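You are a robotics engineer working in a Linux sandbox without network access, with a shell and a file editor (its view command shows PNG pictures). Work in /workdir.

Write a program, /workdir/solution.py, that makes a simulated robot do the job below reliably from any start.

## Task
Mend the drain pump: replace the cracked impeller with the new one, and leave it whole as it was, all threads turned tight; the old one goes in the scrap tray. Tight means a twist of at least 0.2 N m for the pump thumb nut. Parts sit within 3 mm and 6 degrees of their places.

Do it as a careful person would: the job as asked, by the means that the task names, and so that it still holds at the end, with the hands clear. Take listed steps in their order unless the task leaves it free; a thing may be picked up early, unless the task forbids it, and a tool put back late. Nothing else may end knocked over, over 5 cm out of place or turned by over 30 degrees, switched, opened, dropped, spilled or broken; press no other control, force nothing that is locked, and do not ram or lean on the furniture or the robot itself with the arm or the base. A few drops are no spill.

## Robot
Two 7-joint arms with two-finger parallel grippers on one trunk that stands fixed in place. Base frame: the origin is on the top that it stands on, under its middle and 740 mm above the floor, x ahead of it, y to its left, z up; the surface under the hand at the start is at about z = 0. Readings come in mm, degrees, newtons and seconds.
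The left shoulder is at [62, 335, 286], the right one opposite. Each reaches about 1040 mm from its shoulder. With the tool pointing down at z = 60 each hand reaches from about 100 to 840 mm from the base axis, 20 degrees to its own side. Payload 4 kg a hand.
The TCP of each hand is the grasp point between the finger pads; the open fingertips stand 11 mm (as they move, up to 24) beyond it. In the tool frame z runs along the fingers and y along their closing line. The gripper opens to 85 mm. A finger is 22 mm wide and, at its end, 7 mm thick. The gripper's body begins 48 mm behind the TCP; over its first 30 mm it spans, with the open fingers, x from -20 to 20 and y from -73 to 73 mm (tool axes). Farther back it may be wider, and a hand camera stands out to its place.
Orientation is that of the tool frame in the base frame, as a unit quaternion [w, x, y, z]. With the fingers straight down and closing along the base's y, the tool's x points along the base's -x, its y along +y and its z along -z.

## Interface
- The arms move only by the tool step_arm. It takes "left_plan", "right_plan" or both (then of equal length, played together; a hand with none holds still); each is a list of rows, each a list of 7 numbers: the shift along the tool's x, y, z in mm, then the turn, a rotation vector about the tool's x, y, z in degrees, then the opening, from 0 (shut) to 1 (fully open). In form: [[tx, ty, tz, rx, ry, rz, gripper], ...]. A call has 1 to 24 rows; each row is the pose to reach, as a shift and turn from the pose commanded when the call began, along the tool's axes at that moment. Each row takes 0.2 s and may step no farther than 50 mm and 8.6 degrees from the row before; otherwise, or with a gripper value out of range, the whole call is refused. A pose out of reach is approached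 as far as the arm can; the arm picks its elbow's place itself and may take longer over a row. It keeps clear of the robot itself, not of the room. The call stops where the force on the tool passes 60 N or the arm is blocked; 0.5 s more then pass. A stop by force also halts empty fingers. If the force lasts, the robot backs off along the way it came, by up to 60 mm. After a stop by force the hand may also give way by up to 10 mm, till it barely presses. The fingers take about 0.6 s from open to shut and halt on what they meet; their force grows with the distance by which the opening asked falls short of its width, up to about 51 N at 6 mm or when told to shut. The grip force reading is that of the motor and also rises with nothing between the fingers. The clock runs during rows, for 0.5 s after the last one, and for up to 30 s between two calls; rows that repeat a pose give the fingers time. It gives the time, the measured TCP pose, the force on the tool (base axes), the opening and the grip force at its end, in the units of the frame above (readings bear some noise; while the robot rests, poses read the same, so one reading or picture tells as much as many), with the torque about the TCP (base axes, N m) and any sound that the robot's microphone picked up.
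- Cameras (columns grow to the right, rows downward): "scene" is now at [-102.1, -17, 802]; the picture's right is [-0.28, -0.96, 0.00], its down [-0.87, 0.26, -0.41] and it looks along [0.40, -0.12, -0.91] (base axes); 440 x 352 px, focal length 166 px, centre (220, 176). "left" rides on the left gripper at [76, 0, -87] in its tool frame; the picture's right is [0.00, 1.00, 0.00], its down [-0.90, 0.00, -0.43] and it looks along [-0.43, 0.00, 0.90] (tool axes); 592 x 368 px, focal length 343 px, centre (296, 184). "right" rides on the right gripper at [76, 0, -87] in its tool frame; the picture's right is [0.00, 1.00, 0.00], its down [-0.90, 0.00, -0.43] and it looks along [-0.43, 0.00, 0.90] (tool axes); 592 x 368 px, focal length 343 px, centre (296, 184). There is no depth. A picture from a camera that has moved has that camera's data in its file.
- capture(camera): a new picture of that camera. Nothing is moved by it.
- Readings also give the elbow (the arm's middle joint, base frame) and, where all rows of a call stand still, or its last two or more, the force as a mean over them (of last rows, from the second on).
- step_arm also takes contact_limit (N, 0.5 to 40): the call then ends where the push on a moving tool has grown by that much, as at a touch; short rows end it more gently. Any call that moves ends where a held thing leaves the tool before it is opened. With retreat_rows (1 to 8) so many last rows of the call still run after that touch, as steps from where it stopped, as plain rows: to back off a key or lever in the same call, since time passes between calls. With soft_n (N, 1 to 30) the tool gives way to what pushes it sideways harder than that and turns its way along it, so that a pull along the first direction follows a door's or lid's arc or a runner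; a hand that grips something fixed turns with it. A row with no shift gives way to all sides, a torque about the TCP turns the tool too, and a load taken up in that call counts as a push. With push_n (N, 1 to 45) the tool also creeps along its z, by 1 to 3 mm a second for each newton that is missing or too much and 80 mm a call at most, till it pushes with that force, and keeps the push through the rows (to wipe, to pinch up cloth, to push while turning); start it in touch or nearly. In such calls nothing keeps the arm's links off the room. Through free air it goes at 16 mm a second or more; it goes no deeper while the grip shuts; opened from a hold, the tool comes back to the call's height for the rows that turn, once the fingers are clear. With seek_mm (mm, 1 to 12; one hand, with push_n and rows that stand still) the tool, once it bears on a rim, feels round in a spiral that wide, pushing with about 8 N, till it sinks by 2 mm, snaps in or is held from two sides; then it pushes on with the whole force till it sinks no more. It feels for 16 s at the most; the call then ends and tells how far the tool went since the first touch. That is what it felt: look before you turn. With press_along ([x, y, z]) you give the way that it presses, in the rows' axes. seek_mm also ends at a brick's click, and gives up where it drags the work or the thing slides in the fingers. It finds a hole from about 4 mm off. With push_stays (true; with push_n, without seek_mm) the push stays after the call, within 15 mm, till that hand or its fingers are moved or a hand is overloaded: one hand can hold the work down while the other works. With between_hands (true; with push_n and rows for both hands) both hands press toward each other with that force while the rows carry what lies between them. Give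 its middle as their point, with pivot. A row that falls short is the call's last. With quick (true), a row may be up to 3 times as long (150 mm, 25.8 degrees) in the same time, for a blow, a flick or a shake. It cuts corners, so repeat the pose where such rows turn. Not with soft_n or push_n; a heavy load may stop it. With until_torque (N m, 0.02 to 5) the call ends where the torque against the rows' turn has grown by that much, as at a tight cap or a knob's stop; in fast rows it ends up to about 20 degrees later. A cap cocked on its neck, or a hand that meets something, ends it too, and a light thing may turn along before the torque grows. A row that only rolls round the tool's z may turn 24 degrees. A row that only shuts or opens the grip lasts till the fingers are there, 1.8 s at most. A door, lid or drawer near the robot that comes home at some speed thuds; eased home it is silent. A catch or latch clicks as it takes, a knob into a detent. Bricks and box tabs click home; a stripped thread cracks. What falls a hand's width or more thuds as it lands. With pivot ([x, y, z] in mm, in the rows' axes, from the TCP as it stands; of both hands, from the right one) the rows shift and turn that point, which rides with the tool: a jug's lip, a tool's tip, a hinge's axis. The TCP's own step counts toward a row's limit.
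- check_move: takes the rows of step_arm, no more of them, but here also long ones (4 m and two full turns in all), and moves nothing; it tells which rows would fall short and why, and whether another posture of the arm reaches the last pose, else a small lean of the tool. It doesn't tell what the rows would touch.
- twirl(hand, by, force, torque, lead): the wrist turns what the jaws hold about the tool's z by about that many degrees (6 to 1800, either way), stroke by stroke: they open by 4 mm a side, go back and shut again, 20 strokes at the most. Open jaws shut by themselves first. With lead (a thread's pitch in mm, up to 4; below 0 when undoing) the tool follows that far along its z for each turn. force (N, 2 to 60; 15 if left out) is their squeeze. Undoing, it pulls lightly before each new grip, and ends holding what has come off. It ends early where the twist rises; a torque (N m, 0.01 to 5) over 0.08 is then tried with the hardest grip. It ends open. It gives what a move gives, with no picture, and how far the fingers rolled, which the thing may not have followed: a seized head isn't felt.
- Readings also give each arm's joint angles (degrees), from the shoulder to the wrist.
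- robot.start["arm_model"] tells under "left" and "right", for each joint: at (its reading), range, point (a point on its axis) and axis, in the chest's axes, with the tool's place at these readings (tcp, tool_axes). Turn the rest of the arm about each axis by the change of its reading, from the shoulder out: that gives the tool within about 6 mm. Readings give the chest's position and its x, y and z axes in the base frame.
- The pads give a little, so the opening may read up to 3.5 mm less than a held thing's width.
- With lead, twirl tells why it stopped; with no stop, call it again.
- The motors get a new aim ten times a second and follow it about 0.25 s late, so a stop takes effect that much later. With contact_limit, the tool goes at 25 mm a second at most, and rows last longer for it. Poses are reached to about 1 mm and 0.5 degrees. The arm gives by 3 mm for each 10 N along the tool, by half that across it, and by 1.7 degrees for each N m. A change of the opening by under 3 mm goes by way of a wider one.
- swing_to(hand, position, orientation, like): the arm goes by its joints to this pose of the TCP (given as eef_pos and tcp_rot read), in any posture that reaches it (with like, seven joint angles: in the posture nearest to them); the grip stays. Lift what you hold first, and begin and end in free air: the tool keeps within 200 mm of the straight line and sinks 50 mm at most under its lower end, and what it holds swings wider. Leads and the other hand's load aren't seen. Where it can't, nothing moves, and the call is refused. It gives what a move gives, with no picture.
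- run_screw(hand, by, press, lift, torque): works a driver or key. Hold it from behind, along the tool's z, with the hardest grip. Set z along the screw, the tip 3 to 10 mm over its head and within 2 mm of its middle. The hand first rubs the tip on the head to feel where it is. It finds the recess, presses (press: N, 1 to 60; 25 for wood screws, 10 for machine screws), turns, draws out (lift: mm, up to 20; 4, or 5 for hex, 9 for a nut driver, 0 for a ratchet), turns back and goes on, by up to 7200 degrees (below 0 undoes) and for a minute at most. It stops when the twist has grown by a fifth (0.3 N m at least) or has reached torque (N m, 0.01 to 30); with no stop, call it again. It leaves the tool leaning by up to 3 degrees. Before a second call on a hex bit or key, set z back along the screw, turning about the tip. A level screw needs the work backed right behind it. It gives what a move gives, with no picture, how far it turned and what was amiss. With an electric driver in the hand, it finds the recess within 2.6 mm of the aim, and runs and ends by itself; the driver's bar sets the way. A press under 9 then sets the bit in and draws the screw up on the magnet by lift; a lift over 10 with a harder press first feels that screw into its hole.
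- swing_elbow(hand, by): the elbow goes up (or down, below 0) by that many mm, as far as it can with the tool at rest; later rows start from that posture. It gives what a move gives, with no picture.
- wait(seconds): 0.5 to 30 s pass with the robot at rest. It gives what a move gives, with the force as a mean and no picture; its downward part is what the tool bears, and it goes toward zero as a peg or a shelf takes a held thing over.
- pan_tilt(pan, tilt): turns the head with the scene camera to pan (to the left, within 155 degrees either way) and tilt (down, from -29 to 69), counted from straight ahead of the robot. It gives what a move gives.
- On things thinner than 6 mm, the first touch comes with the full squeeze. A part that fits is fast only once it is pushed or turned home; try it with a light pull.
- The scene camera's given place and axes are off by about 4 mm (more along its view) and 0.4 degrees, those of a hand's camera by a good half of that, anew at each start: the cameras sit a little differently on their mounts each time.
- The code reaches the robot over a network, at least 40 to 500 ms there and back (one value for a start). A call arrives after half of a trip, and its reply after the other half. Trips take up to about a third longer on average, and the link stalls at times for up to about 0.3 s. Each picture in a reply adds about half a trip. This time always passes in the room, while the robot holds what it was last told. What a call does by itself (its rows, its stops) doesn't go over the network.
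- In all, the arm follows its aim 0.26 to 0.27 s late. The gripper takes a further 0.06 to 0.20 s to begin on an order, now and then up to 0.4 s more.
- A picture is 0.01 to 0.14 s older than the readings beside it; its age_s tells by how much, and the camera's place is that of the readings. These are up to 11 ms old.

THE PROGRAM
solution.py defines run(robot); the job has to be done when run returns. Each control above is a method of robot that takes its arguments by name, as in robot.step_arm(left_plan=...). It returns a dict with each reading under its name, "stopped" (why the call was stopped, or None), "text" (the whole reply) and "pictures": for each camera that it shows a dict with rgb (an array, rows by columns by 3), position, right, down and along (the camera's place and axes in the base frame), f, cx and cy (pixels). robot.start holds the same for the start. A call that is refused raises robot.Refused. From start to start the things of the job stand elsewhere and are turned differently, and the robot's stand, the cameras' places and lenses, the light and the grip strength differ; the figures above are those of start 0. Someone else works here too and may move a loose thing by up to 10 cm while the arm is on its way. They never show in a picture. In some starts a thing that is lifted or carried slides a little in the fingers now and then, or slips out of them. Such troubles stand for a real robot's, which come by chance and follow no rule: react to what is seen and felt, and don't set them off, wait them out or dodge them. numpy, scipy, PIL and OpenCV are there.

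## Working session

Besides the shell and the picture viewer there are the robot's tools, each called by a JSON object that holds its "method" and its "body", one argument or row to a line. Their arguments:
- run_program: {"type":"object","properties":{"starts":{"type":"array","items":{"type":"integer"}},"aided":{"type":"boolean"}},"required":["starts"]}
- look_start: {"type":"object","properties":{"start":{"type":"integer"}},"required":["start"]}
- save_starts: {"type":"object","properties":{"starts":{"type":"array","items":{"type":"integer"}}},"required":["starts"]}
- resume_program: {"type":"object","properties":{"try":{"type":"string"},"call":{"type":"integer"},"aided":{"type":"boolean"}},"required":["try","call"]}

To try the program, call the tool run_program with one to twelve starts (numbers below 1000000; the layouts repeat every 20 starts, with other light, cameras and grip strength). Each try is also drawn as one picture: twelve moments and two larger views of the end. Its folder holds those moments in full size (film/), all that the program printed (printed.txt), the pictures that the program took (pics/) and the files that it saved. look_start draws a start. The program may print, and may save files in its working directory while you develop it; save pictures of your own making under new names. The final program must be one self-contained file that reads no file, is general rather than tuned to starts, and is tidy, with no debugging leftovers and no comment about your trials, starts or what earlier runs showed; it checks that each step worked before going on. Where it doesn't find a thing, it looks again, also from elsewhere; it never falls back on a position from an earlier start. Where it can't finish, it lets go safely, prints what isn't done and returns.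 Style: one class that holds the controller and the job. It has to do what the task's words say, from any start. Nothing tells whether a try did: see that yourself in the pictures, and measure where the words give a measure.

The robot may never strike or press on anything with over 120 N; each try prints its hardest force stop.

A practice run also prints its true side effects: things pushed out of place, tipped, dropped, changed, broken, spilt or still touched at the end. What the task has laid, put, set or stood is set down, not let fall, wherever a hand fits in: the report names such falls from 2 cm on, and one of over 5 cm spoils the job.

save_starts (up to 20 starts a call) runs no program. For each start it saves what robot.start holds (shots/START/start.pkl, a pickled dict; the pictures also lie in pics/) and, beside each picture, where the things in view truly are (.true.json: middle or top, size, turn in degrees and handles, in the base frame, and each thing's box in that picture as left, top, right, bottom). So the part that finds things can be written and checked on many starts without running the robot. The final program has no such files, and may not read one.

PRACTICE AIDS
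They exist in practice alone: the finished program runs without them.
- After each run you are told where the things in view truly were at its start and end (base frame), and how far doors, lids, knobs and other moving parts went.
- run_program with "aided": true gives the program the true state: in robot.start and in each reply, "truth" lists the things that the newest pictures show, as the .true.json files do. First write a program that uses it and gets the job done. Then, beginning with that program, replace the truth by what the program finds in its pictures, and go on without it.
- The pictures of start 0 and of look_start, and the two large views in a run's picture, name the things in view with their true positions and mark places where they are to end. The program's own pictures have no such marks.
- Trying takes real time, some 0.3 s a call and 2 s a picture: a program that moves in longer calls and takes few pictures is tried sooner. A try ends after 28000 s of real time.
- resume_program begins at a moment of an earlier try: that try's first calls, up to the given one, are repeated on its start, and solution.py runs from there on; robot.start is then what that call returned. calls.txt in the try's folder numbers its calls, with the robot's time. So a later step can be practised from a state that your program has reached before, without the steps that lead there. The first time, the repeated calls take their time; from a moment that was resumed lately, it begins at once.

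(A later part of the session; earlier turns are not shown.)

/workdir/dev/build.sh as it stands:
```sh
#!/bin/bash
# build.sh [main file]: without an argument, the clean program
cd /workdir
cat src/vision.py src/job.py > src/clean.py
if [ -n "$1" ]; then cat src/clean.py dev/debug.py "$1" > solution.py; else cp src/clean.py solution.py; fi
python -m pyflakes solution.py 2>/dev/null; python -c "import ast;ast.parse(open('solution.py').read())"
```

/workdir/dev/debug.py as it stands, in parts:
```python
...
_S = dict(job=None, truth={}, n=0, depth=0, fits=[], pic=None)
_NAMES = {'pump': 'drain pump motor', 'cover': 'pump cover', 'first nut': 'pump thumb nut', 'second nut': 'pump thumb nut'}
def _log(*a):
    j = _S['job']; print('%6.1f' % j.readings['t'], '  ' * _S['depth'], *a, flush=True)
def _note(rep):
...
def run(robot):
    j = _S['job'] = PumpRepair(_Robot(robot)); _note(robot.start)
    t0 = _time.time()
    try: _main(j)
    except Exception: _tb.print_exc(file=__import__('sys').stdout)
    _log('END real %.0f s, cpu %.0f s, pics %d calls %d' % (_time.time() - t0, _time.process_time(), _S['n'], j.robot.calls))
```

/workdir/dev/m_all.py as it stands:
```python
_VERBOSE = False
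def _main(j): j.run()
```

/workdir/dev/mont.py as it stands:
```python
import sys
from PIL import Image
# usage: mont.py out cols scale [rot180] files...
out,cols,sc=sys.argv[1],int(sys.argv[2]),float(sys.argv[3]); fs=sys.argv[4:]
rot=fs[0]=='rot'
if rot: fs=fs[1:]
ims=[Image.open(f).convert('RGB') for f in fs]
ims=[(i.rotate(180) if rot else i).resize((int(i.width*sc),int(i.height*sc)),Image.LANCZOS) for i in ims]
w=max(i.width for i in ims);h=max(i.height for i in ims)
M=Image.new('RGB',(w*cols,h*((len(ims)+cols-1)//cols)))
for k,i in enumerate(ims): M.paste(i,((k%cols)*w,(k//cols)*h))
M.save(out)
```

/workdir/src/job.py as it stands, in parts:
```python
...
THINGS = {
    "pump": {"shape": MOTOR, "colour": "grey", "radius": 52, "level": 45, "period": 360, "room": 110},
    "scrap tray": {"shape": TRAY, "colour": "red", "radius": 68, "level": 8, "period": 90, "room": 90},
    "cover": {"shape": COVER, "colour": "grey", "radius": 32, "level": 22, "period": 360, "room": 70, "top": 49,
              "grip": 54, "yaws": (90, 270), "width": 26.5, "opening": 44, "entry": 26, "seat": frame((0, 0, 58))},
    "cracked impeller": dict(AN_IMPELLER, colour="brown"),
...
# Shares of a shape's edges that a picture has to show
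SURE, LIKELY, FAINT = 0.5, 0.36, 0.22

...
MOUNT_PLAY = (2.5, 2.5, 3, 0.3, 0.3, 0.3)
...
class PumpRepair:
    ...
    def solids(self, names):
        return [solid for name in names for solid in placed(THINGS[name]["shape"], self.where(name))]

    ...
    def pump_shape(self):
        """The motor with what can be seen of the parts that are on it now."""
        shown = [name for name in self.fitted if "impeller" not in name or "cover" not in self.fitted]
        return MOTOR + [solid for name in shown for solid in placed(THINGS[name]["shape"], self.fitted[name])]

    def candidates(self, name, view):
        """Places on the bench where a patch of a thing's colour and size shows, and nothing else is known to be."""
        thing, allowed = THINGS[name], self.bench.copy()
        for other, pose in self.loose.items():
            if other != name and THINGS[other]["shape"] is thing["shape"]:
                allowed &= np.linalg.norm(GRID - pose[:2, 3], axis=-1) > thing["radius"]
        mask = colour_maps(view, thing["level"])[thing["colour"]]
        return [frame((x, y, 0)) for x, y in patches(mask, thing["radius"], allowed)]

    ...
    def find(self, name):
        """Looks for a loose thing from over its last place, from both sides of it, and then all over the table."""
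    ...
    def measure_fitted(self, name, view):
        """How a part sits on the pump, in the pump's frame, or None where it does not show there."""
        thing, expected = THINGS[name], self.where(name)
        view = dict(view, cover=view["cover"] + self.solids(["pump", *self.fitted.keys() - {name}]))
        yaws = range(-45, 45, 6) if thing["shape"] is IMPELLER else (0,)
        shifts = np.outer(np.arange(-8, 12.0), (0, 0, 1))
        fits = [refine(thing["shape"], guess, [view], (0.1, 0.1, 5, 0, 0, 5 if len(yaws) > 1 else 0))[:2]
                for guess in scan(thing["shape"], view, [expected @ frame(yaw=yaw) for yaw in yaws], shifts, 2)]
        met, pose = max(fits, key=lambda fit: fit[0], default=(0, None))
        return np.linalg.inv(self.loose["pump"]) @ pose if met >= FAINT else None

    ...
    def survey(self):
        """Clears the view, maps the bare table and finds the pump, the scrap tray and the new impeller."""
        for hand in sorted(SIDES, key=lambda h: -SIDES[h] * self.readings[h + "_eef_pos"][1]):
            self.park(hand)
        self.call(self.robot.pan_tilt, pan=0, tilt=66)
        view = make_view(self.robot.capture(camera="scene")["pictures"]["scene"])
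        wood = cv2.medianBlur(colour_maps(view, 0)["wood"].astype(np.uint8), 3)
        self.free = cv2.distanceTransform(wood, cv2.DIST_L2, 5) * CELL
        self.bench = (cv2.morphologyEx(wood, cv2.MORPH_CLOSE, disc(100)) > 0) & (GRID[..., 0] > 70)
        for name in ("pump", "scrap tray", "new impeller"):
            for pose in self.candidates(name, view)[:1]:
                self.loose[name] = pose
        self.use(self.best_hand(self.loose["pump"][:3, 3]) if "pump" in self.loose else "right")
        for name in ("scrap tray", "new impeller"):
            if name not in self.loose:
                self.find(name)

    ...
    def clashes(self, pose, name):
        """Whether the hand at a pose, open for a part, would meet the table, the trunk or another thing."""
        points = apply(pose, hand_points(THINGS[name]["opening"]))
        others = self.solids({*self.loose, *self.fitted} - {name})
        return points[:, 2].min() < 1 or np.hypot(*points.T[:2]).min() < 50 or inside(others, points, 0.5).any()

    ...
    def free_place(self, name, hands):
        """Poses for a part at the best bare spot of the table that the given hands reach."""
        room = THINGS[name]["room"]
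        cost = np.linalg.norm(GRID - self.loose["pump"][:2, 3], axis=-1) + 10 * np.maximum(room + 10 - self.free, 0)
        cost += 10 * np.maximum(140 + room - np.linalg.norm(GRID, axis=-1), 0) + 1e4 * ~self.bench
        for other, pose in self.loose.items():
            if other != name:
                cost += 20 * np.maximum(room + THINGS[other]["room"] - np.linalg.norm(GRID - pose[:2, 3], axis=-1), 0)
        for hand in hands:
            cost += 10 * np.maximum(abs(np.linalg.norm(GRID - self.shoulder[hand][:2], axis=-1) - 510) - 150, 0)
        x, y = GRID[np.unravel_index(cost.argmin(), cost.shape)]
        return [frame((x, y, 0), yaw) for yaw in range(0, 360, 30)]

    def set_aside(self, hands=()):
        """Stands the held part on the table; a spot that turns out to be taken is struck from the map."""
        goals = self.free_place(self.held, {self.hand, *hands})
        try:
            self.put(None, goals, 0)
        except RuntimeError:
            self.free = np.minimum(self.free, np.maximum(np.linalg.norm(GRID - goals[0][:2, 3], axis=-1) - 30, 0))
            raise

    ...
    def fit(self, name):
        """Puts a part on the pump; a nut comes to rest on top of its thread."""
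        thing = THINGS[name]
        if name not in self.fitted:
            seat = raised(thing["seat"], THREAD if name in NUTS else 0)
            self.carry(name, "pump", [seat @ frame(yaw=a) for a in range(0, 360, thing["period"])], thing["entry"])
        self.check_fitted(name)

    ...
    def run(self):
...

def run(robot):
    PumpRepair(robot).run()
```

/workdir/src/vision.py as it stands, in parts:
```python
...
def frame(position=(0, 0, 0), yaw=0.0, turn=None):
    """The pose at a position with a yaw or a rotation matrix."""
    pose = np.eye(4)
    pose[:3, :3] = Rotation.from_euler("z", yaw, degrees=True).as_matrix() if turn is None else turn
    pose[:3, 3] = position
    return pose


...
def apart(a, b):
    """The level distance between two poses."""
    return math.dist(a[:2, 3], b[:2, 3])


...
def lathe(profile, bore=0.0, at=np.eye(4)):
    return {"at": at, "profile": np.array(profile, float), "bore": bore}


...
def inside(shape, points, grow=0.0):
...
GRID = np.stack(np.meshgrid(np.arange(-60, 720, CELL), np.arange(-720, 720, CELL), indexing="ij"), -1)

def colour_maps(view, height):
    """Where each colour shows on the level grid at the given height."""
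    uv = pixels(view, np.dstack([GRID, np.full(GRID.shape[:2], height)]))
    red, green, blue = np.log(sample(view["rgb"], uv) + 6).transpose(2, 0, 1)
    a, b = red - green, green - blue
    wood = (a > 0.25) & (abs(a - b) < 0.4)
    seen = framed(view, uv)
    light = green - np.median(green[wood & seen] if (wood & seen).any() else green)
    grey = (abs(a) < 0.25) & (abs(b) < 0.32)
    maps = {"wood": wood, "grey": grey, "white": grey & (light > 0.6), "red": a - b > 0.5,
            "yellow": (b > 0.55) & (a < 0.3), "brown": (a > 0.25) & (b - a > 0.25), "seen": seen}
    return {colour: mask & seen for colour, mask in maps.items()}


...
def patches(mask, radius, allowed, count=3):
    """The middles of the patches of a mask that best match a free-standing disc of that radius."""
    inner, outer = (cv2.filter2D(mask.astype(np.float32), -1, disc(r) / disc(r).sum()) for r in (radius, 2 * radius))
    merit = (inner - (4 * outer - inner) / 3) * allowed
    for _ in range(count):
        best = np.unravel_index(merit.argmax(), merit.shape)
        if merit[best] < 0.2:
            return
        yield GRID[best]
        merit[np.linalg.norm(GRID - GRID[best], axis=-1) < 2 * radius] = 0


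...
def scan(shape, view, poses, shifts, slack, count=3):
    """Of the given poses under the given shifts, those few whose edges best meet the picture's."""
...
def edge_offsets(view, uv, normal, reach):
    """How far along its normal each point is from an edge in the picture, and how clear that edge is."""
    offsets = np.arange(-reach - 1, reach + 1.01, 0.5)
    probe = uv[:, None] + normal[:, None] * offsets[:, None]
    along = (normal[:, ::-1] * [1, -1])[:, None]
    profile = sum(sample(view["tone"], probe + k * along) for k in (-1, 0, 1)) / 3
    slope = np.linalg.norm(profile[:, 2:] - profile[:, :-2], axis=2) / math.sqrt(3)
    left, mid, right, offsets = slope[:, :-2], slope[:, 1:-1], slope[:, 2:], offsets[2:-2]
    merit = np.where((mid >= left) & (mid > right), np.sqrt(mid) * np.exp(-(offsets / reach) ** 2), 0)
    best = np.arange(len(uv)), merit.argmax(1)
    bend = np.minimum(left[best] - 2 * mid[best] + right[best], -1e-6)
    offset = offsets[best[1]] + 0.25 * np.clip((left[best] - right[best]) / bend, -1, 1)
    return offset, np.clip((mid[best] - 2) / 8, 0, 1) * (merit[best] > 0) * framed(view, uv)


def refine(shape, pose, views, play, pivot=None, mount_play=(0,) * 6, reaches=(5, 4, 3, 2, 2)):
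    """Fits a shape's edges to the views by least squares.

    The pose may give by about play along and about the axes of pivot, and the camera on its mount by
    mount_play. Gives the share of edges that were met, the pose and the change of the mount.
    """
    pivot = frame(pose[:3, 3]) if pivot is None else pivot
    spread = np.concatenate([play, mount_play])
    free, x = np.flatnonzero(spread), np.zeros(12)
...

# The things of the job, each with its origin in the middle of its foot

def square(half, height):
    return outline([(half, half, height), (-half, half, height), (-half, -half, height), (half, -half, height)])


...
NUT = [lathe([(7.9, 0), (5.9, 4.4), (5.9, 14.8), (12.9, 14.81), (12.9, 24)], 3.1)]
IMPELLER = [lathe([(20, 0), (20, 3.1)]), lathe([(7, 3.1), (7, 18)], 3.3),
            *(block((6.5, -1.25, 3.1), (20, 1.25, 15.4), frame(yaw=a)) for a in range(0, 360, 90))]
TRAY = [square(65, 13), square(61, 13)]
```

```bash
cd /workdir; ls runs/016_start1 runs/016_start1/pics | head -60; python dev/mont.py pics/m1.png 3 0.55 runs/016_start{1,4,12}/fit_008* runs/016_start{1,4,12}/fit_009* runs/016_start{1,4,12}/fit_004*; python dev/mont.py pics/m2.png 8 0.5 runs/016_start{1,4,12,19}/maps.png; head -12 runs/016_start12/printed.txt | cut -c1-200
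```

```text
runs/016_start1:
calls.txt
film
film.png
fit_002_spot_pump.jpg
fit_003_spot_pump.jpg
fit_004_spot_pump.jpg
fit_005_spot_pump.jpg
fit_006_spot_pump.jpg
fit_007_spot_pump.jpg
fit_008_spot_scrap_tray.jpg
fit_009_spot_new_impeller.jpg
maps.png
pics
printed.txt
solution.py

runs/016_start1/pics:
000_left.json
000_left.png
000_right.json
000_right.png
000_scene.json
000_scene.png
008_scene.json
008_scene.png
010_right.json
010_right.png
013_right.json
013_right.png
016_right.json
016_right.png
020_right.json
020_right.png
022_right.json
022_right.png
025_right.json
025_right.png
029_right.json
029_right.png
031_right.json
031_right.png
   0.0  > survey left #0
   0.0    > park left left #0
   0.0      #1 step_arm {} [406.3, 598.4, 370.6] F [0.9, -0.6, -0.4] gap 85.4 q [-27, 17, 16, 75, -5, 89, -138] elb [167, 391, 686] 
   1.0      #2 swing_to {'hand': 'left'} [322.3, 219.8, 725.5] F [0.4, -0.3, -0.2] gap 85.4 q [22, -16, 1, 52, -2, 99, 1] elb [-48, 380, 689] 
   8.9    > park right left #2
   8.9      #3 step_arm {} [371.6, 52.1, 370.7] F [0.0, -0.5, -0.5] gap 85.2 q [50, 25, -1, 62, 0, 92, 129] elb [177, -197, 669] 
  10.2      #4 swing_to {'hand': 'right'} [329.3, -218.3, 726.3] F [-1.4, -0.2, 0.1] gap 85.2 q [22, -16, 1, 52, -2, 99, 2] elb [-42, -378, 694] 
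  17.4    #5 pan_tilt {'pan': 0, 'tilt': 66} [329.5, -218.2, 726.2] F [0.5, 0.0, 0.2] gap 85.2 q [22, -15, 1, 52, -2, 99, 2] elb [-42, -378, 694] 
  18.8    > park left right #6
  18.8    > calibrate right #6
  18.8      > find pump right #6
  18.8        #7 swing_to {'hand': 'right'} [194.4, 222.4, 280.0] F [-0.3, 0.3, -0.4] gap 85.2 q [75, 26, -1, 79, 1, 60, 0] elb [111, -150, 661] 
```

View /workdir/pics/m1.png

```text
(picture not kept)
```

View /workdir/runs/016_start12/film.png

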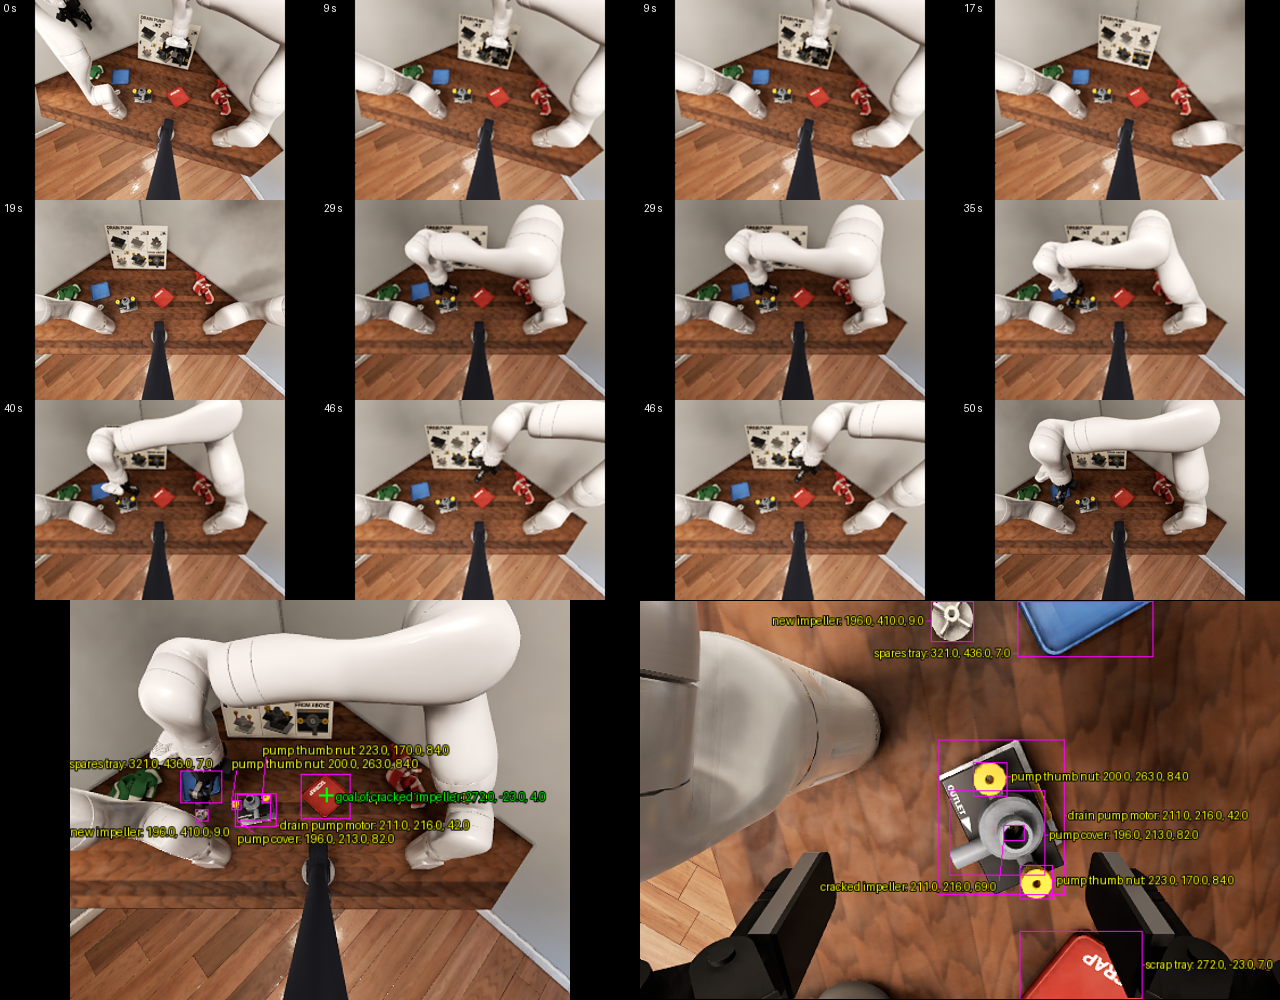

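```bash
cd /workdir; ls src dev; wc -l src/*.py solution.py; grep -n "def spot" -A32 src/job.py
```

```text
dev:
base.py
build.sh
chk1.py
debug.py
dims.json
e1.py
e10.py
e11.py
e12.py
e13.py
e2.py
e3.py
e4.py
e5.py
e6.py
e7.py
e8.py
e9.py
fitdims.py
fitdims2.py
m_all.py
m_survey.py
models.py
mont.py
ortho.py
ov.py
t1.py
t2.py
t3.py
t4.py
vis.py

src:
clean.py
job.py
vision.py
   976 src/clean.py
   674 src/job.py
   302 src/vision.py
  1066 solution.py
  3018 total
269:    def spot(self, name, view):
270-        """Measures a loose thing in a view: first where it was, then wherever its colour shows."""
271-        thing, last = THINGS[name], self.loose.get(name)
272-        shape = self.pump_shape() if name == "pump" else thing["shape"]
273-        view = dict(view, cover=view["cover"] + self.solids([self.held] if self.held else []))
274-        play = (5, 5, 3 if "impeller" in name else 0, 0, 0, 0 if shape is NUT else 5)
275-        mount_play = (0,) * 6 if self.hand in self.mounts else MOUNT_PLAY
276-
277-        def best_fit(middle, yaws, reach):
278-            pitch = 2.5 * math.dist(view["pose"][:3, 3], middle[:3, 3]) / view["f"]
279-            steps = np.arange(-reach, reach + pitch, pitch)
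280-            poses = [middle @ frame(yaw=yaw) for yaw in ((0,) if shape is NUT else yaws)]
281-            guesses = scan(shape, view, poses, np.array(list(itertools.product(steps, steps, [0]))), 2)
282-            return [refine(shape, guess, [view], play, mount_play=mount_play)[:2] for guess in guesses]
283-
284-        fits = [(0.0, last)] + (best_fit(last, (-4, 0, 4), 7) if last is not None else [])
285-        if max(fit[0] for fit in fits) < SURE:
286-            for middle in self.candidates(name, view):
287-                fits += best_fit(middle, range(0, thing["period"], 8), 6 + 0.45 * thing["radius"])
288-                if max(fit[0] for fit in fits) >= SURE:
289-                    break
290-        met, pose = max(fits, key=lambda fit: fit[0])
291-        if met >= LIKELY:
292-            self.loose[name] = pose
293-        return met >= LIKELY
294-
295-    def find(self, name):
296-        """Looks for a loose thing from over its last place, from both sides of it, and then all over the table."""
297-        near = [(self.loose[name][:2, 3], roll) for roll in (0, 80, -80)] if name in self.loose else []
298-        for (x, y), roll in near + [((270, y), 0) for y in (0, 280, -280)]:
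299-            if not self.held and self.gap < FULL_GAP - 5:
300-                self.rise()
301-                self.grip(FULL_GAP)
```

```bash
cd /workdir && python - <<'E'
s=open('src/job.py').read()
a=s.index('    def candidates(self, name, view):'); b=s.index('    def find(self, name):')
s=s[:a]+'''    def candidates(self, name, mask):
        """Places on the bench where a mask has a patch of a thing's size, other than the place of its twin."""
        thing, allowed = THINGS[name], self.bench.copy()
        for other, pose in self.loose.items():
            if other != name and THINGS[other]["shape"] is thing["shape"]:
                allowed &= distances(pose) > thing["radius"]
        return [frame((x, y, 0)) for x, y in patches(mask, thing["radius"], allowed)]

    def spot(self, name, view):
        """Measures a loose thing in a view, where it was or wherever its colour shows; tells if it was there."""
        thing, last = THINGS[name], self.loose.get(name)
        shape = self.pump_shape() if name == "pump" else thing["shape"]
        view = dict(view, cover=view["cover"] + self.solids([self.held] if self.held else []))
        mask = colour_maps(view, thing["level"])[thing["colour"]]
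        play = (5, 5, 3 if shape is IMPELLER else 0, 0, 0, 0 if shape is NUT else 5)
        mount_play = (0,) * 6 if self.hand in self.mounts else MOUNT_PLAY
        all_yaws = (0,) if shape is NUT else range(0, thing["period"], 6)

        def fits_round(middle, yaws, reach):
            pitch = 2.5 * math.dist(view["pose"][:3, 3], middle[:3, 3]) / view["f"]
            steps = np.arange(-reach, reach + pitch, pitch)
            shifts = np.array(list(itertools.product(steps, steps, [0])))
            for guess in scan(shape, view, [middle @ frame(yaw=yaw) for yaw in yaws], shifts, 2):
                met, pose, _ = refine(shape, guess, [view], play, mount_play=mount_play)
                yield met * min(1, 0.5 + 1.5 * mask[distances(pose) < thing["radius"]].mean()), pose

        fits = [(0.0, last)]
        if last is not None:
            fits += fits_round(last, (-4, 0, 4) if thing["period"] == 360 else all_yaws, 7)
        for middle in self.candidates(name, mask):
            met, pose = best(fits)
            if met > SURE and (name == "pump" or apart(pose, middle) < 0.3 * thing["radius"]):
                break
            fits += fits_round(middle, all_yaws, 6 + 0.45 * thing["radius"])
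        met, pose = best(fits)
        if met >= LIKELY:
            self.loose[name] = pose
        return met >= LIKELY

'''+s[b:]
s=s.replace('''        met, pose = max(fits, key=lambda fit: fit[0], default=(0, None))''','''        met, pose = best(fits)''').replace('met, pose = max(fits, key=lambda fit: fit[0])','met, pose = best(fits)')
s=s.replace('''            for pose in self.candidates(name, view)[:1]:
                self.loose[name] = pose
''','''            mask = colour_maps(view, THINGS[name]["level"])[THINGS[name]["colour"]]
            for pose in self.loose.values():
                mask &= distances(pose) > 75
            for pose in self.candidates(name, mask)[:1]:
                self.loose[name] = pose
''')
s=s.replace('np.linalg.norm(GRID - self.loose["pump"][:2, 3], axis=-1)','distances(self.loose["pump"])').replace('np.linalg.norm(GRID - pose[:2, 3], axis=-1)','distances(pose)').replace('np.linalg.norm(GRID, axis=-1)','distances(frame())').replace('np.linalg.norm(GRID - self.shoulder[hand][:2], axis=-1)','distances(frame(self.shoulder[hand]))').replace('np.linalg.norm(GRID - goals[0][:2, 3], axis=-1)','distances(goals[0])')
s=s.replace('''        return points[:, 2].min() < 1 or np.hypot(*points.T[:2]).min() < 50 or inside(others, points, 0.5).any()''','''        others += [lathe([(60, 0), (60, 300)], at=frame((x, y, 0))) for x, y, _ in (np.zeros(3), *self.shoulder.values())]
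        return points[:, 2].min() < 1 or inside(others, points, 0.5).any()''').replace("would meet the table, the trunk or another thing","would meet the table, the robot or another thing")
s=s.replace("SURE, LIKELY, FAINT = 0.5, 0.36, 0.22","SURE, LIKELY, FAINT = 0.52, 0.36, 0.22")
open('src/job.py','w').write(s)
s=open('src/vision.py').read()
s=s.replace('''def colour_maps(view, height):''','''def distances(pose):
    """How far each cell of the level grid is from a pose."""
    return np.linalg.norm(GRID - pose[:2, 3], axis=-1)


def colour_maps(view, height):''')
s=s.replace('''# The things of the job''','''def best(fits):
    """Of pairs of a share of met edges and a pose, the one with the greatest share."""
    return max(fits, key=lambda fit: fit[0], default=(0.0, None))


# The things of the job''')
s=s.replace("merit[np.linalg.norm(GRID - GRID[best], axis=-1) < 2 * radius] = 0","merit[distances(frame((*GRID[peak], 0))) < 2 * radius] = 0").replace("""        best = np.unravel_index(merit.argmax(), merit.shape)
        if merit[best] < 0.2:
            return
        yield GRID[best]""","""        peak = np.unravel_index(merit.argmax(), merit.shape)
        if merit[peak] < 0.2:
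            return
        yield GRID[peak]""")
a=s.index("    best = np.arange(len(uv)), merit.argmax(1)"); b=s.index("def refine")
s=s[:a]+s[a:b].replace("best","peak")+s[b:]
s=s.replace("TRAY = [square(65, 13), square(61, 13)]","TRAY = [square(64.5, 12)]")
open('src/vision.py','w').write(s)
s=open('dev/debug.py').read()
s=s.replace("*a, flush=True)","*a, flush=True, file=_LOG)").replace("def _log(*a):","_LOG = open('log.txt', 'w')\ndef _log(*a):")
s=s.replace("def run(robot):\n","_print = print\ndef print(*a, **k):\n    if 'file' not in k: _log('!!!!', *a); a = ('%.0f s #%d' % (_S['job'].readings['t'], _S['job'].robot.calls),) + a\n    _print(*a, **k)\ndef run(robot):\n").replace("    _log('END real","    print('END real")
open('dev/debug.py','w').write(s)
E
dev/build.sh dev/m_all.py
```

```text
(no output)
```

{"method": "run_program", "body": {
  "starts": [0,1],
  "aided": true
}}

```text
start 0: the program ran to its end; ended at 993 s after 649 calls; force stops 0; side effects: none; picture: runs/017_start0/film.png
truly, at the start (base frame, mm): drain pump motor middle [253.0, 8.0, 42.0], turned -86.0 degrees; new impeller middle [291.0, 319.0, 9.0], turned 57.0 degrees; pump cover middle [238.0, 7.0, 82.0], turned -86.0 degrees; pump thumb nut middle [250.0, 56.0, 84.0], turned -86.0 degrees; pump thumb nut middle [256.0, -40.0, 84.0], turned -86.0 degrees; cracked impeller middle [253.0, 8.0, 69.0], turned -86.0 degrees; pmp scrap top [231.0, -256.0, 4.0], turned -63.0 degrees; drain pump leaflet middle [515.0, 14.0, 133.0], turned -90.0 degrees; spares tray middle [215.0, 231.0, 7.0], turned -104.0 degrees; scrap tray middle [231.0, -256.0, 7.0], turned -63.0 degrees
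truly, at the end (base frame, mm): drain pump motor middle [257.0, 12.0, 42.0], turned -83.0 degrees; pump cover middle [243.0, 10.0, 82.0], turned -83.0 degrees; pump thumb nut middle [355.0, 131.0, 12.0], turned 46.0 degrees; cracked impeller middle [231.0, -256.0, 13.0], turned -122.0 degrees; pmp scrap top [231.0, -256.0, 4.0], turned -63.0 degrees
678 s #410 Trouble: the first nut does not go down into its place
756 s #472 Trouble: the first nut does not go down into its place
827 s #527 Trouble: the first nut does not go down into its place
904 s #587 Trouble: the first nut does not go down into its place
971 s #637 Trouble: the first nut does not go down into its place
993 s #649 Not done: screw the first nut on tight; screw the second nut on tight
993 s #649 END real 1070 s, cpu 50 s, pics 109 calls 649

start 1: the program ran to its end; ended at 679 s after 397 calls; force stops 0; side effects: none; picture: runs/017_start1/film.png
truly, at the start (base frame, mm): drain pump motor middle [371.0, 71.0, 42.0], turned -96.0 degrees; new impeller middle [344.0, 254.0, 13.0], turned 89.0 degrees; pump cover middle [355.0, 73.0, 82.0], turned -96.0 degrees; pump thumb nut middle [376.0, 119.0, 84.0], turned -96.0 degrees; pump thumb nut middle [366.0, 24.0, 84.0], turned -96.0 degrees; cracked impeller middle [371.0, 71.0, 69.0], turned -96.0 degrees; pmp scrap top [361.0, -220.0, 4.0], turned -91.0 degrees; scrap tray middle [361.0, -220.0, 7.0], turned -91.0 degrees; drain pump leaflet middle [621.0, 49.0, 133.0], turned -90.0 degrees; spares tray middle [316.0, 296.0, 7.0], turned -98.0 degrees; green glass cloth middle [339.0, 541.0, 22.0], its own corners [[393.0, 593.0, 7.0], [354.0, 494.0, 1.0], [402.0, 511.0, 32.0], [273.0, 667.0, 1.0]], 25% lying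 open; red tea towel middle [386.0, -429.0, 21.0], its own corners [[260.0, -433.0, 1.0], [351.0, -479.0, 1.0], [525.0, -379.0, 1.0], [416.0, -476.0, 23.0]], 19% lying open
truly, at the end (base frame, mm): drain pump motor middle [373.0, 68.0, 42.0], turned -91.0 degrees; new impeller middle [344.0, 254.0, 13.0], turned 89.0 degrees; pump cover middle [196.0, 162.0, 24.0], turned -30.0 degrees; pump thumb nut middle [224.0, 66.0, 12.0], turned 19.0 degrees; pump thumb nut middle [364.0, -80.0, 12.0], turned 31.0 degrees; cracked impeller middle [364.0, -220.0, 13.0], turned -121.0 degrees; pmp scrap top [361.0, -220.0, 4.0], turned -91.0 degrees
515 s #294 Trouble: the fingers closed to 28.1 mm instead of holding the cracked impeller
578 s #334 Trouble: the cracked impeller is nowhere to be seen
609 s #354 Trouble: the cracked impeller is nowhere to be seen
641 s #375 Trouble: the cracked impeller is nowhere to be seen
672 s #394 Trouble: the cracked impeller is nowhere to be seen
679 s #397 Not done: lay the cracked impeller in the scrap tray; fit the new impeller; fit the cover; screw the first nut on tight; screw the second nut on tight
679 s #397 END real 741 s, cpu 104 s, pics 64 calls 397
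```

```bash
cd /workdir; grep -v "advance\|spot pump True" runs/017_start0/log.txt | sed -n 12,125p | cut -c1-215
```

```text
  42.7  > take_off first nut right #18
  42.7    > park left right #18
  42.7    > park left right #18
  51.3    > park left right #22
 222.4    pic 15 hold first nut met 0.53 of 1 [] [-0.77  0.86 34.15] axis [ 0.  0. -1.] (257.7 60.2 115.6 y-91.0 l0.1) TRUE [257.0, 60.0] z116.0 yaw 139.0 tilt 1 0.0s
 222.4    free place first nut [369. 111.]
 222.4    > put 0 right #119
 233.1      pic 16 hold first nut met 0.69 of 4 [0.53 0.49 0.43] [ 0.05  0.62 35.08] axis [ 0.01  0.   -1.  ] (369.3 111.4 7.0 y179.8 l0.8) TRUE [369.0, 111.0] z8.0 yaw 50.0 tilt 1 0.1s
 237.9      lower short 1.9 (368.3 110.7 34.0 y-115.2 l0.7)
 241.3  > take_off second nut right #130
 241.3    > park left right #130
 241.3    > park left right #130
 246.3    > park left right #133
 407.2    pic 24 hold second nut met 0.47 of 4 [0.39 0.39 0.22] [-4.8   0.43 37.77] axis [ 0.02  0.   -1.  ] (266.2 -37.1 112.7 y-84.2 l1.2) TRUE [263.0, -36.0] z117.0 yaw 126.0 tilt 0 0.1s
 407.2    free place second nut [147. 114.]
 407.2    > put 0 right #233
 417.4      pic 25 hold second nut met 0.52 of 1 [] [-1.17  0.63 35.82] axis [-0.08  0.   -1.  ] (148.2 118.2 10.0 y-149.9 l6.0) TRUE [147.0, 118.0] z12.0 yaw 61.0 tilt 2 0.0s
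 420.3      lower short 1.2 (146.3 117.7 33.8 y-99.6 l4.6)
 423.4  > take_off cover right #242
 423.4    > pick cover right #242
 423.4      > park left right #242
 428.9      > park left right #246
 439.5      pic 28 hold cover met 0.60 of 1 [] [-0.74 -0.39 54.46] axis [-0.   -0.01 -1.  ] (257.5 13.1 88.2 y-83.0 l0.1) TRUE [242.0, 11.0] z89.0 yaw -83.0 tilt 0 0.0s
 439.5    free place cover [ 420. -291.]
 439.5    > put 0 right #253
 449.9      pic 29 hold cover met 0.65 of 1 [] [-0.53 -0.64 54.26] axis [-0.   -0.01 -1.  ] (419.8 -291.0 8.2 y-90.0 l0.3) TRUE [404.0, -292.0] z9.0 yaw -90.0 tilt 0 0.0s
 453.1      #262 step_arm {'contact_limit': 5.0} [420.8, -291.9, 53.7] F [0.3, -0.7, 0.7] gap 26.5 q [12, 32, 9, 122, -10, 27, 4] elb [276, -291, 644] ["stopped in row 5 (right hand): the force on the tool changed b
 455.1      lower short 2.4 (420.8 -291.9 53.7 y179.7 l0.4)
 458.3  > scrap cracked impeller right #264
 458.3    > pick cracked impeller right #264
 458.3      > park right right #264
 461.0        #267 swing_to {'hand': 'right'} [324.9, -220.7, 726.1] F [-0.5, 0.0, 0.8] gap 43.6 q [22, -16, 1, 52, -1, 99, 2] elb [-48, -381, 690] 
 464.2      > calibrate left #267
 464.2        > find pump left #267
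 464.2          #268 swing_to {'hand': 'left'} [257.0, 12.7, 279.9] F [0.5, -0.2, -0.6] gap 85.1 q [48, 1, -10, 113, 0, 51, 1] elb [66, 329, 706] 
 483.1      mount [ 0.59 -0.    3.61  0.13 -0.15  0.26] met 0.65 (257.4 12.0 0.0 y-83.3 l0.0) TRUE [257.0, 11.0] z0.0 yaw -83.0 tilt 0
 488.0      pic 36 fitted cracked impeller met 0.65 of 3 [0.64 0.47] (0.0 -0.1 60.3 y-0.3 l0.0) TRUE [257.0, 12.0] z60.0 yaw -84.0 tilt 0
 488.0      > park right left #282
 491.7      pic 37 fitted cracked impeller met 0.55 of 3 [0.54 0.39] (0.0 -0.1 60.1 y-0.5 l0.0) TRUE [257.0, 12.0] z60.0 yaw -84.0 tilt 0
 500.6      pic 38 hold cracked impeller met 0.52 of 1 [] [-1.01 -0.24 30.04] axis [-0. -0. -1.] (257.6 13.1 89.2 y-83.7 l0.4) TRUE [258.0, 13.0] z90.0 yaw -84.0 tilt 0 0.0s
 500.6    > put scrap tray 12 left #291
 504.9      pic 39 hold cracked impeller met 0.56 of 1 [] [-0.97  0.01 31.17] axis [-0.02  0.   -1.  ] (236.9 -259.7 127.8 y-120.5 l0.8) TRUE [237.0, -261.0] z130.0 yaw -120.0 tilt 1 0.0s
 504.9      pic 39 spot scrap tray True met 0.53 of 3 [0.48 0.25] (231.9 -255.1 0.0 y28.6 l0.0) TRUE [231.0, -256.0] z0.0 yaw -63.0 tilt 0 0.2s
 511.0      pic 40 hold cracked impeller met 0.55 of 1 [] [-1.51 -0.73 31.3 ] axis [-0.01  0.   -1.  ] (231.7 -255.9 23.5 y-121.7 l1.0) TRUE [232.0, -257.0] z24.0 yaw -121.0 tilt 2 0.0s
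 511.0      pic 40 spot scrap tray True met 0.43 of 6 [0.38 0.3  0.27 0.18] (231.2 -253.9 0.0 y28.1 l0.0) TRUE [231.0, -256.0] z0.0 yaw -63.0 tilt 0 0.8s
 518.3      lower short 1.0 (231.0 -256.8 33.3 y103.4 l0.5)
 521.1    pic 41 spot cracked impeller False met 0.59 of 3 [0.5  0.47] (231.2 -254.9 4.0 y-122.2 l0.0) TRUE [231.0, -256.0] z4.0 yaw -122.0 tilt 0 0.2s
 521.1    > find cracked impeller left #303
 525.9      pic 42 spot cracked impeller True met 0.72 of 3 [0.72 0.7 ] (232.0 -254.6 1.7 y-121.9 l0.0) TRUE [231.0, -256.0] z4.0 yaw -122.0 tilt 0 0.2s
 525.9  > fit new impeller left #307
 525.9    > pick new impeller left #307
 525.9      > park left left #307
 527.7        #309 swing_to {'hand': 'left'} [326.3, 220.4, 725.8] F [0.5, 0.6, 0.7] gap 85.2 q [23, -16, 1, 52, -1, 99, 1] elb [-45, 381, 691] 
 530.9      #310 swing_to {'hand': 'right'} [283.0, 282.0, 260.0] F [0.3, -0.4, -0.2] gap 43.6 q [70, 54, 1, 30, -1, 97, -24] elb [181, -13, 533] 
 540.5      pic 43 spot new impeller True met 0.76 of 3 [0.74 0.6 ] (292.8 320.2 1.5 y56.1 l0.0) TRUE [291.0, 319.0] z0.0 yaw 57.0 tilt 0 0.2s
 540.5      > park left right #314
 549.5      pic 44 spot new impeller True met 0.62 of 3 [0.58 0.46] (292.2 320.3 0.9 y56.6 l0.0) TRUE [291.0, 319.0] z0.0 yaw 57.0 tilt 0 0.2s
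 557.8      pic 45 hold new impeller met 0.53 of 4 [0.52 0.51 0.49] [ 0.54  0.71 31.39] axis [-0.01 -0.   -1.  ] (293.2 320.4 30.1 y56.9 l0.5) TRUE [293.0, 320.0] z30.0 yaw 57.0 tilt 0 0.2s
 557.8    > put pump 15.4 right #325
 563.8      pic 46 hold new impeller met 0.72 of 1 [] [ 0.1   0.49 32.26] axis [-0. -0. -1.] (258.2 11.8 127.8 y6.4 l0.3) TRUE [258.0, 12.0] z129.0 yaw 6.0 tilt 1 0.0s
 567.6      pic 47 hold new impeller met 0.69 of 1 [] [ 0.13  0.51 31.84] axis [-0.01 -0.01 -1.  ] (258.8 13.4 84.4 y6.8 l0.2) TRUE [258.0, 13.0] z85.0 yaw 7.0 tilt 1 0.0s
 571.1      #335 step_arm {'contact_limit': 5.0} [257.5, 12.0, 90.5] F [-1.4, -0.9, 0.2] gap 24.6 q [60, 30, 0, 114, 0, 37, -8] elb [171, -154, 652] ["stopped in row 15 (right hand): the force on the tool changed by
 575.0      lower short 1.7 (257.5 12.0 90.5 y-128.2 l0.4)
 578.0    pic 48 fitted new impeller met 0.68 of 3 [0.68 0.51] (-0.0 0.0 60.0 y89.8 l0.0) TRUE [257.0, 12.0] z60.0 yaw 7.0 tilt 0
 578.0  > fit cover right #338
 578.0    > pick cover right #338
 578.0      > park left right #338
 585.5      pic 49 spot cover True met 0.64 of 3 [0.61 0.46] (420.3 -290.9 0.0 y-90.2 l0.0) TRUE [404.0, -292.0] z0.0 yaw -90.0 tilt 0 0.2s
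 585.5      > park left right #343
 588.3      pic 50 spot cover True met 0.63 of 6 [0.45 0.44 0.43 0.36] (420.4 -291.0 0.0 y-90.3 l0.0) TRUE [404.0, -292.0] z0.0 yaw -90.0 tilt 0 1.0s
 596.5      pic 51 hold cover met 0.65 of 1 [] [ 0.12 -0.69 55.11] axis [ 0.  0. -1.] (420.5 -290.3 29.5 y-90.1 l0.2) TRUE [405.0, -291.0] z30.0 yaw -90.0 tilt 0 0.0s
 596.5    > put pump 26 right #350
 601.0      pic 52 hold cover met 0.60 of 1 [] [-0.34 -0.27 55.1 ] axis [ 0.01  0.   -1.  ] (258.1 12.0 128.7 y-83.2 l0.1) TRUE [242.0, 9.0] z129.0 yaw -83.0 tilt 0 0.0s
 604.0      pic 53 hold cover met 0.59 of 1 [] [-0.26 -0.6  55.18] axis [ 0.  0. -1.] (258.3 13.2 91.2 y-82.7 l0.2) TRUE [243.0, 11.0] z91.0 yaw -83.0 tilt 0 0.0s
 607.4      #359 step_arm {'contact_limit': 5.0} [258.5, 12.0, 112.7] F [-1.2, -0.3, 0.1] gap 26.5 q [64, 27, 6, 112, -4, 41, -49] elb [150, -159, 658] ["stopped in row 22 (right hand): the force on the tool changed
 612.6      lower short 2.5 (258.5 12.0 112.7 y-173.0 l0.1)
 615.7    pic 54 fitted cover met 0.67 of 1 [] (-0.1 -0.1 57.6 y0.0 l0.0) TRUE [243.0, 10.0] z58.0 yaw -83.0 tilt 0
 615.7  > fasten first nut right #362
 615.7    > fit first nut right #362
 615.7      > pick first nut right #362
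 615.7        > park left right #362
 622.7        lower short -1.4 (368.5 110.6 101.1 y-119.7 l0.1)
 624.1        pic 55 spot first nut True met 0.88 of 1 [] (369.2 111.9 0.0 y-179.7 l0.0) TRUE [368.0, 111.0] z0.0 yaw 51.0 tilt 0 0.1s
 624.1        > park left right #367
 627.1        pic 56 spot first nut True met 0.80 of 1 [] (369.1 111.8 0.0 y-179.7 l0.0) TRUE [368.0, 111.0] z0.0 yaw 51.0 tilt 0 0.1s
 635.8        pic 57 hold first nut met 0.59 of 1 [] [-2.14  0.51 33.75] axis [ 0.02 -0.   -1.  ] (368.9 110.3 28.5 y-179.7 l0.9) TRUE [368.0, 111.0] z30.0 yaw 50.0 tilt 0 0.0s
 635.8      > put pump 6 right #376
 639.3        pic 58 hold first nut met 0.55 of 1 [] [-1.87  0.79 31.95] axis [ 0.02  0.   -1.  ] (253.7 60.1 132.2 y-172.8 l0.2) TRUE [253.0, 60.0] z134.0 yaw 54.0 tilt 1 0.0s
 642.5        pic 59 hold first nut met 0.54 of 1 [] [-2.6   0.72 32.34] axis [ 0.03  0.   -1.  ] (252.7 60.0 91.5 y-172.8 l0.6) TRUE [252.0, 61.0] z93.0 yaw 54.0 tilt 1 0.0s
 644.9        #384 step_arm {'contact_limit': 5.0} [253.9, 62.7, 114.7] F [-0.4, -0.4, 0.0] gap 25.3 q [57, 31, -9, 106, 7, 43, -3] elb [182, -155, 647] ["stopped in row 8 (right hand): the force on the tool changed
 647.1        lower short 7.3 (253.9 62.7 114.7 y-112.8 l1.6)
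 648.4        pic 60 hold first nut met 0.52 of 1 [] [-3.73  0.59 33.34] axis [ 0.05  0.   -1.  ] (253.0 60.2 91.8 y-172.8 l1.3) TRUE [253.0, 62.0] z94.0 yaw 54.0 tilt 1 0.0s
 651.8        #390 step_arm {'contact_limit': 5.0} [252.3, 62.5, 115.0] F [0.3, -1.3, 0.3] gap 25.3 q [57, 30, -10, 107, 7, 40, -3] elb [180, -160, 652] ["stopped in row 8 (right hand): the force on the tool changed
 654.0        lower short 6.5 (252.3 62.5 115.0 y-112.8 l3.0)
 655.3        pic 61 hold first nut met 0.56 of 1 [] [-4.05  0.79 33.65] axis [ 0.07  0.   -1.  ] (252.1 60.1 91.7 y-172.6 l0.8) TRUE [252.0, 62.0] z94.0 yaw 54.0 tilt 3 0.0s
 656.8        #394 step_arm {'contact_limit': 5.0} [253.3, 63.1, 115.0] F [-0.8, -0.1, 0.2] gap 25.3 q [57, 30, -9, 108, 7, 40, -3] elb [176, -161, 652] ["stopped in row 8 (right hand): the force on the tool changed
 659.1        lower short 6.1 (253.3 63.1 115.0 y-112.7 l3.6)
 660.4        pic 62 hold first nut met 0.59 of 1 [] [-3.76  0.64 33.32] axis [ 0.07  0.   -1.  ] (253.3 61.4 92.8 y-172.6 l0.3) TRUE [253.0, 62.0] z95.0 yaw 54.0 tilt 3 0.0s
 661.9        #398 step_arm {'contact_limit': 5.0} [252.4, 60.8, 114.9] F [0.1, 0.9, 0.4] gap 25.3 q [56, 29, -10, 109, 7, 39, -3] elb [179, -165, 654] ["stopped in row 8 (right hand): the force on the tool changed 
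 664.1        lower short 6.5 (252.4 60.8 114.9 y-112.7 l4.1)
 665.4        pic 63 hold first nut met 0.56 of 1 [] [-3.79  0.79 33.1 ] axis [ 0.07  0.   -1.  ] (252.4 59.9 92.3 y-173.2 l0.5) TRUE [252.0, 61.0] z94.0 yaw 53.0 tilt 4 0.0s
 667.8        #403 step_arm {'contact_limit': 5.0} [252.5, 60.9, 114.8] F [-0.7, -0.4, 0.7] gap 25.3 q [57, 29, -10, 109, 8, 39, -4] elb [177, -163, 654] ["stopped in row 8 (right hand): the force on the tool change
 670.0        lower short 6.5 (252.5 60.9 114.8 y-112.9 l4.3)
 671.3        pic 64 hold first nut met 0.58 of 1 [] [-4.13  0.59 32.96] axis [ 0.07  0.   -1.  ] (252.7 60.0 92.6 y-172.9 l0.2) TRUE [252.0, 61.0] z94.0 yaw 54.0 tilt 4 0.0s
 674.7        #409 step_arm {'contact_limit': 5.0} [252.2, 61.6, 114.7] F [0.3, -0.4, 0.2] gap 25.3 q [57, 29, -10, 109, 8, 39, -3] elb [178, -162, 656] ["stopped in row 7 (right hand): the force on the tool changed
 676.8        lower short 6.5 (252.2 61.6 114.7 y-112.5 l4.2)
 678.1  !!!! Trouble: the first nut does not go down into its place
 678.1  > free_the_hand right #410
 678.1    free place first nut [354. 129.]
 678.1    > put 0 right #410
 687.5      pic 65 hold first nut met 0.68 of 1 [] [-1.9   0.55 30.04] axis [ 0.01  0.   -1.  ] (354.1 130.3 11.1 y-179.7 l3.4) TRUE [353.0, 130.0] z12.0 yaw 46.0 tilt 4 0.0s
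 692.3      lower short 1.6 (354.0 130.7 28.7 y-120.3 l0.8)
 695.5  > fasten first nut right #421
 695.5    > fit first nut right #421
```

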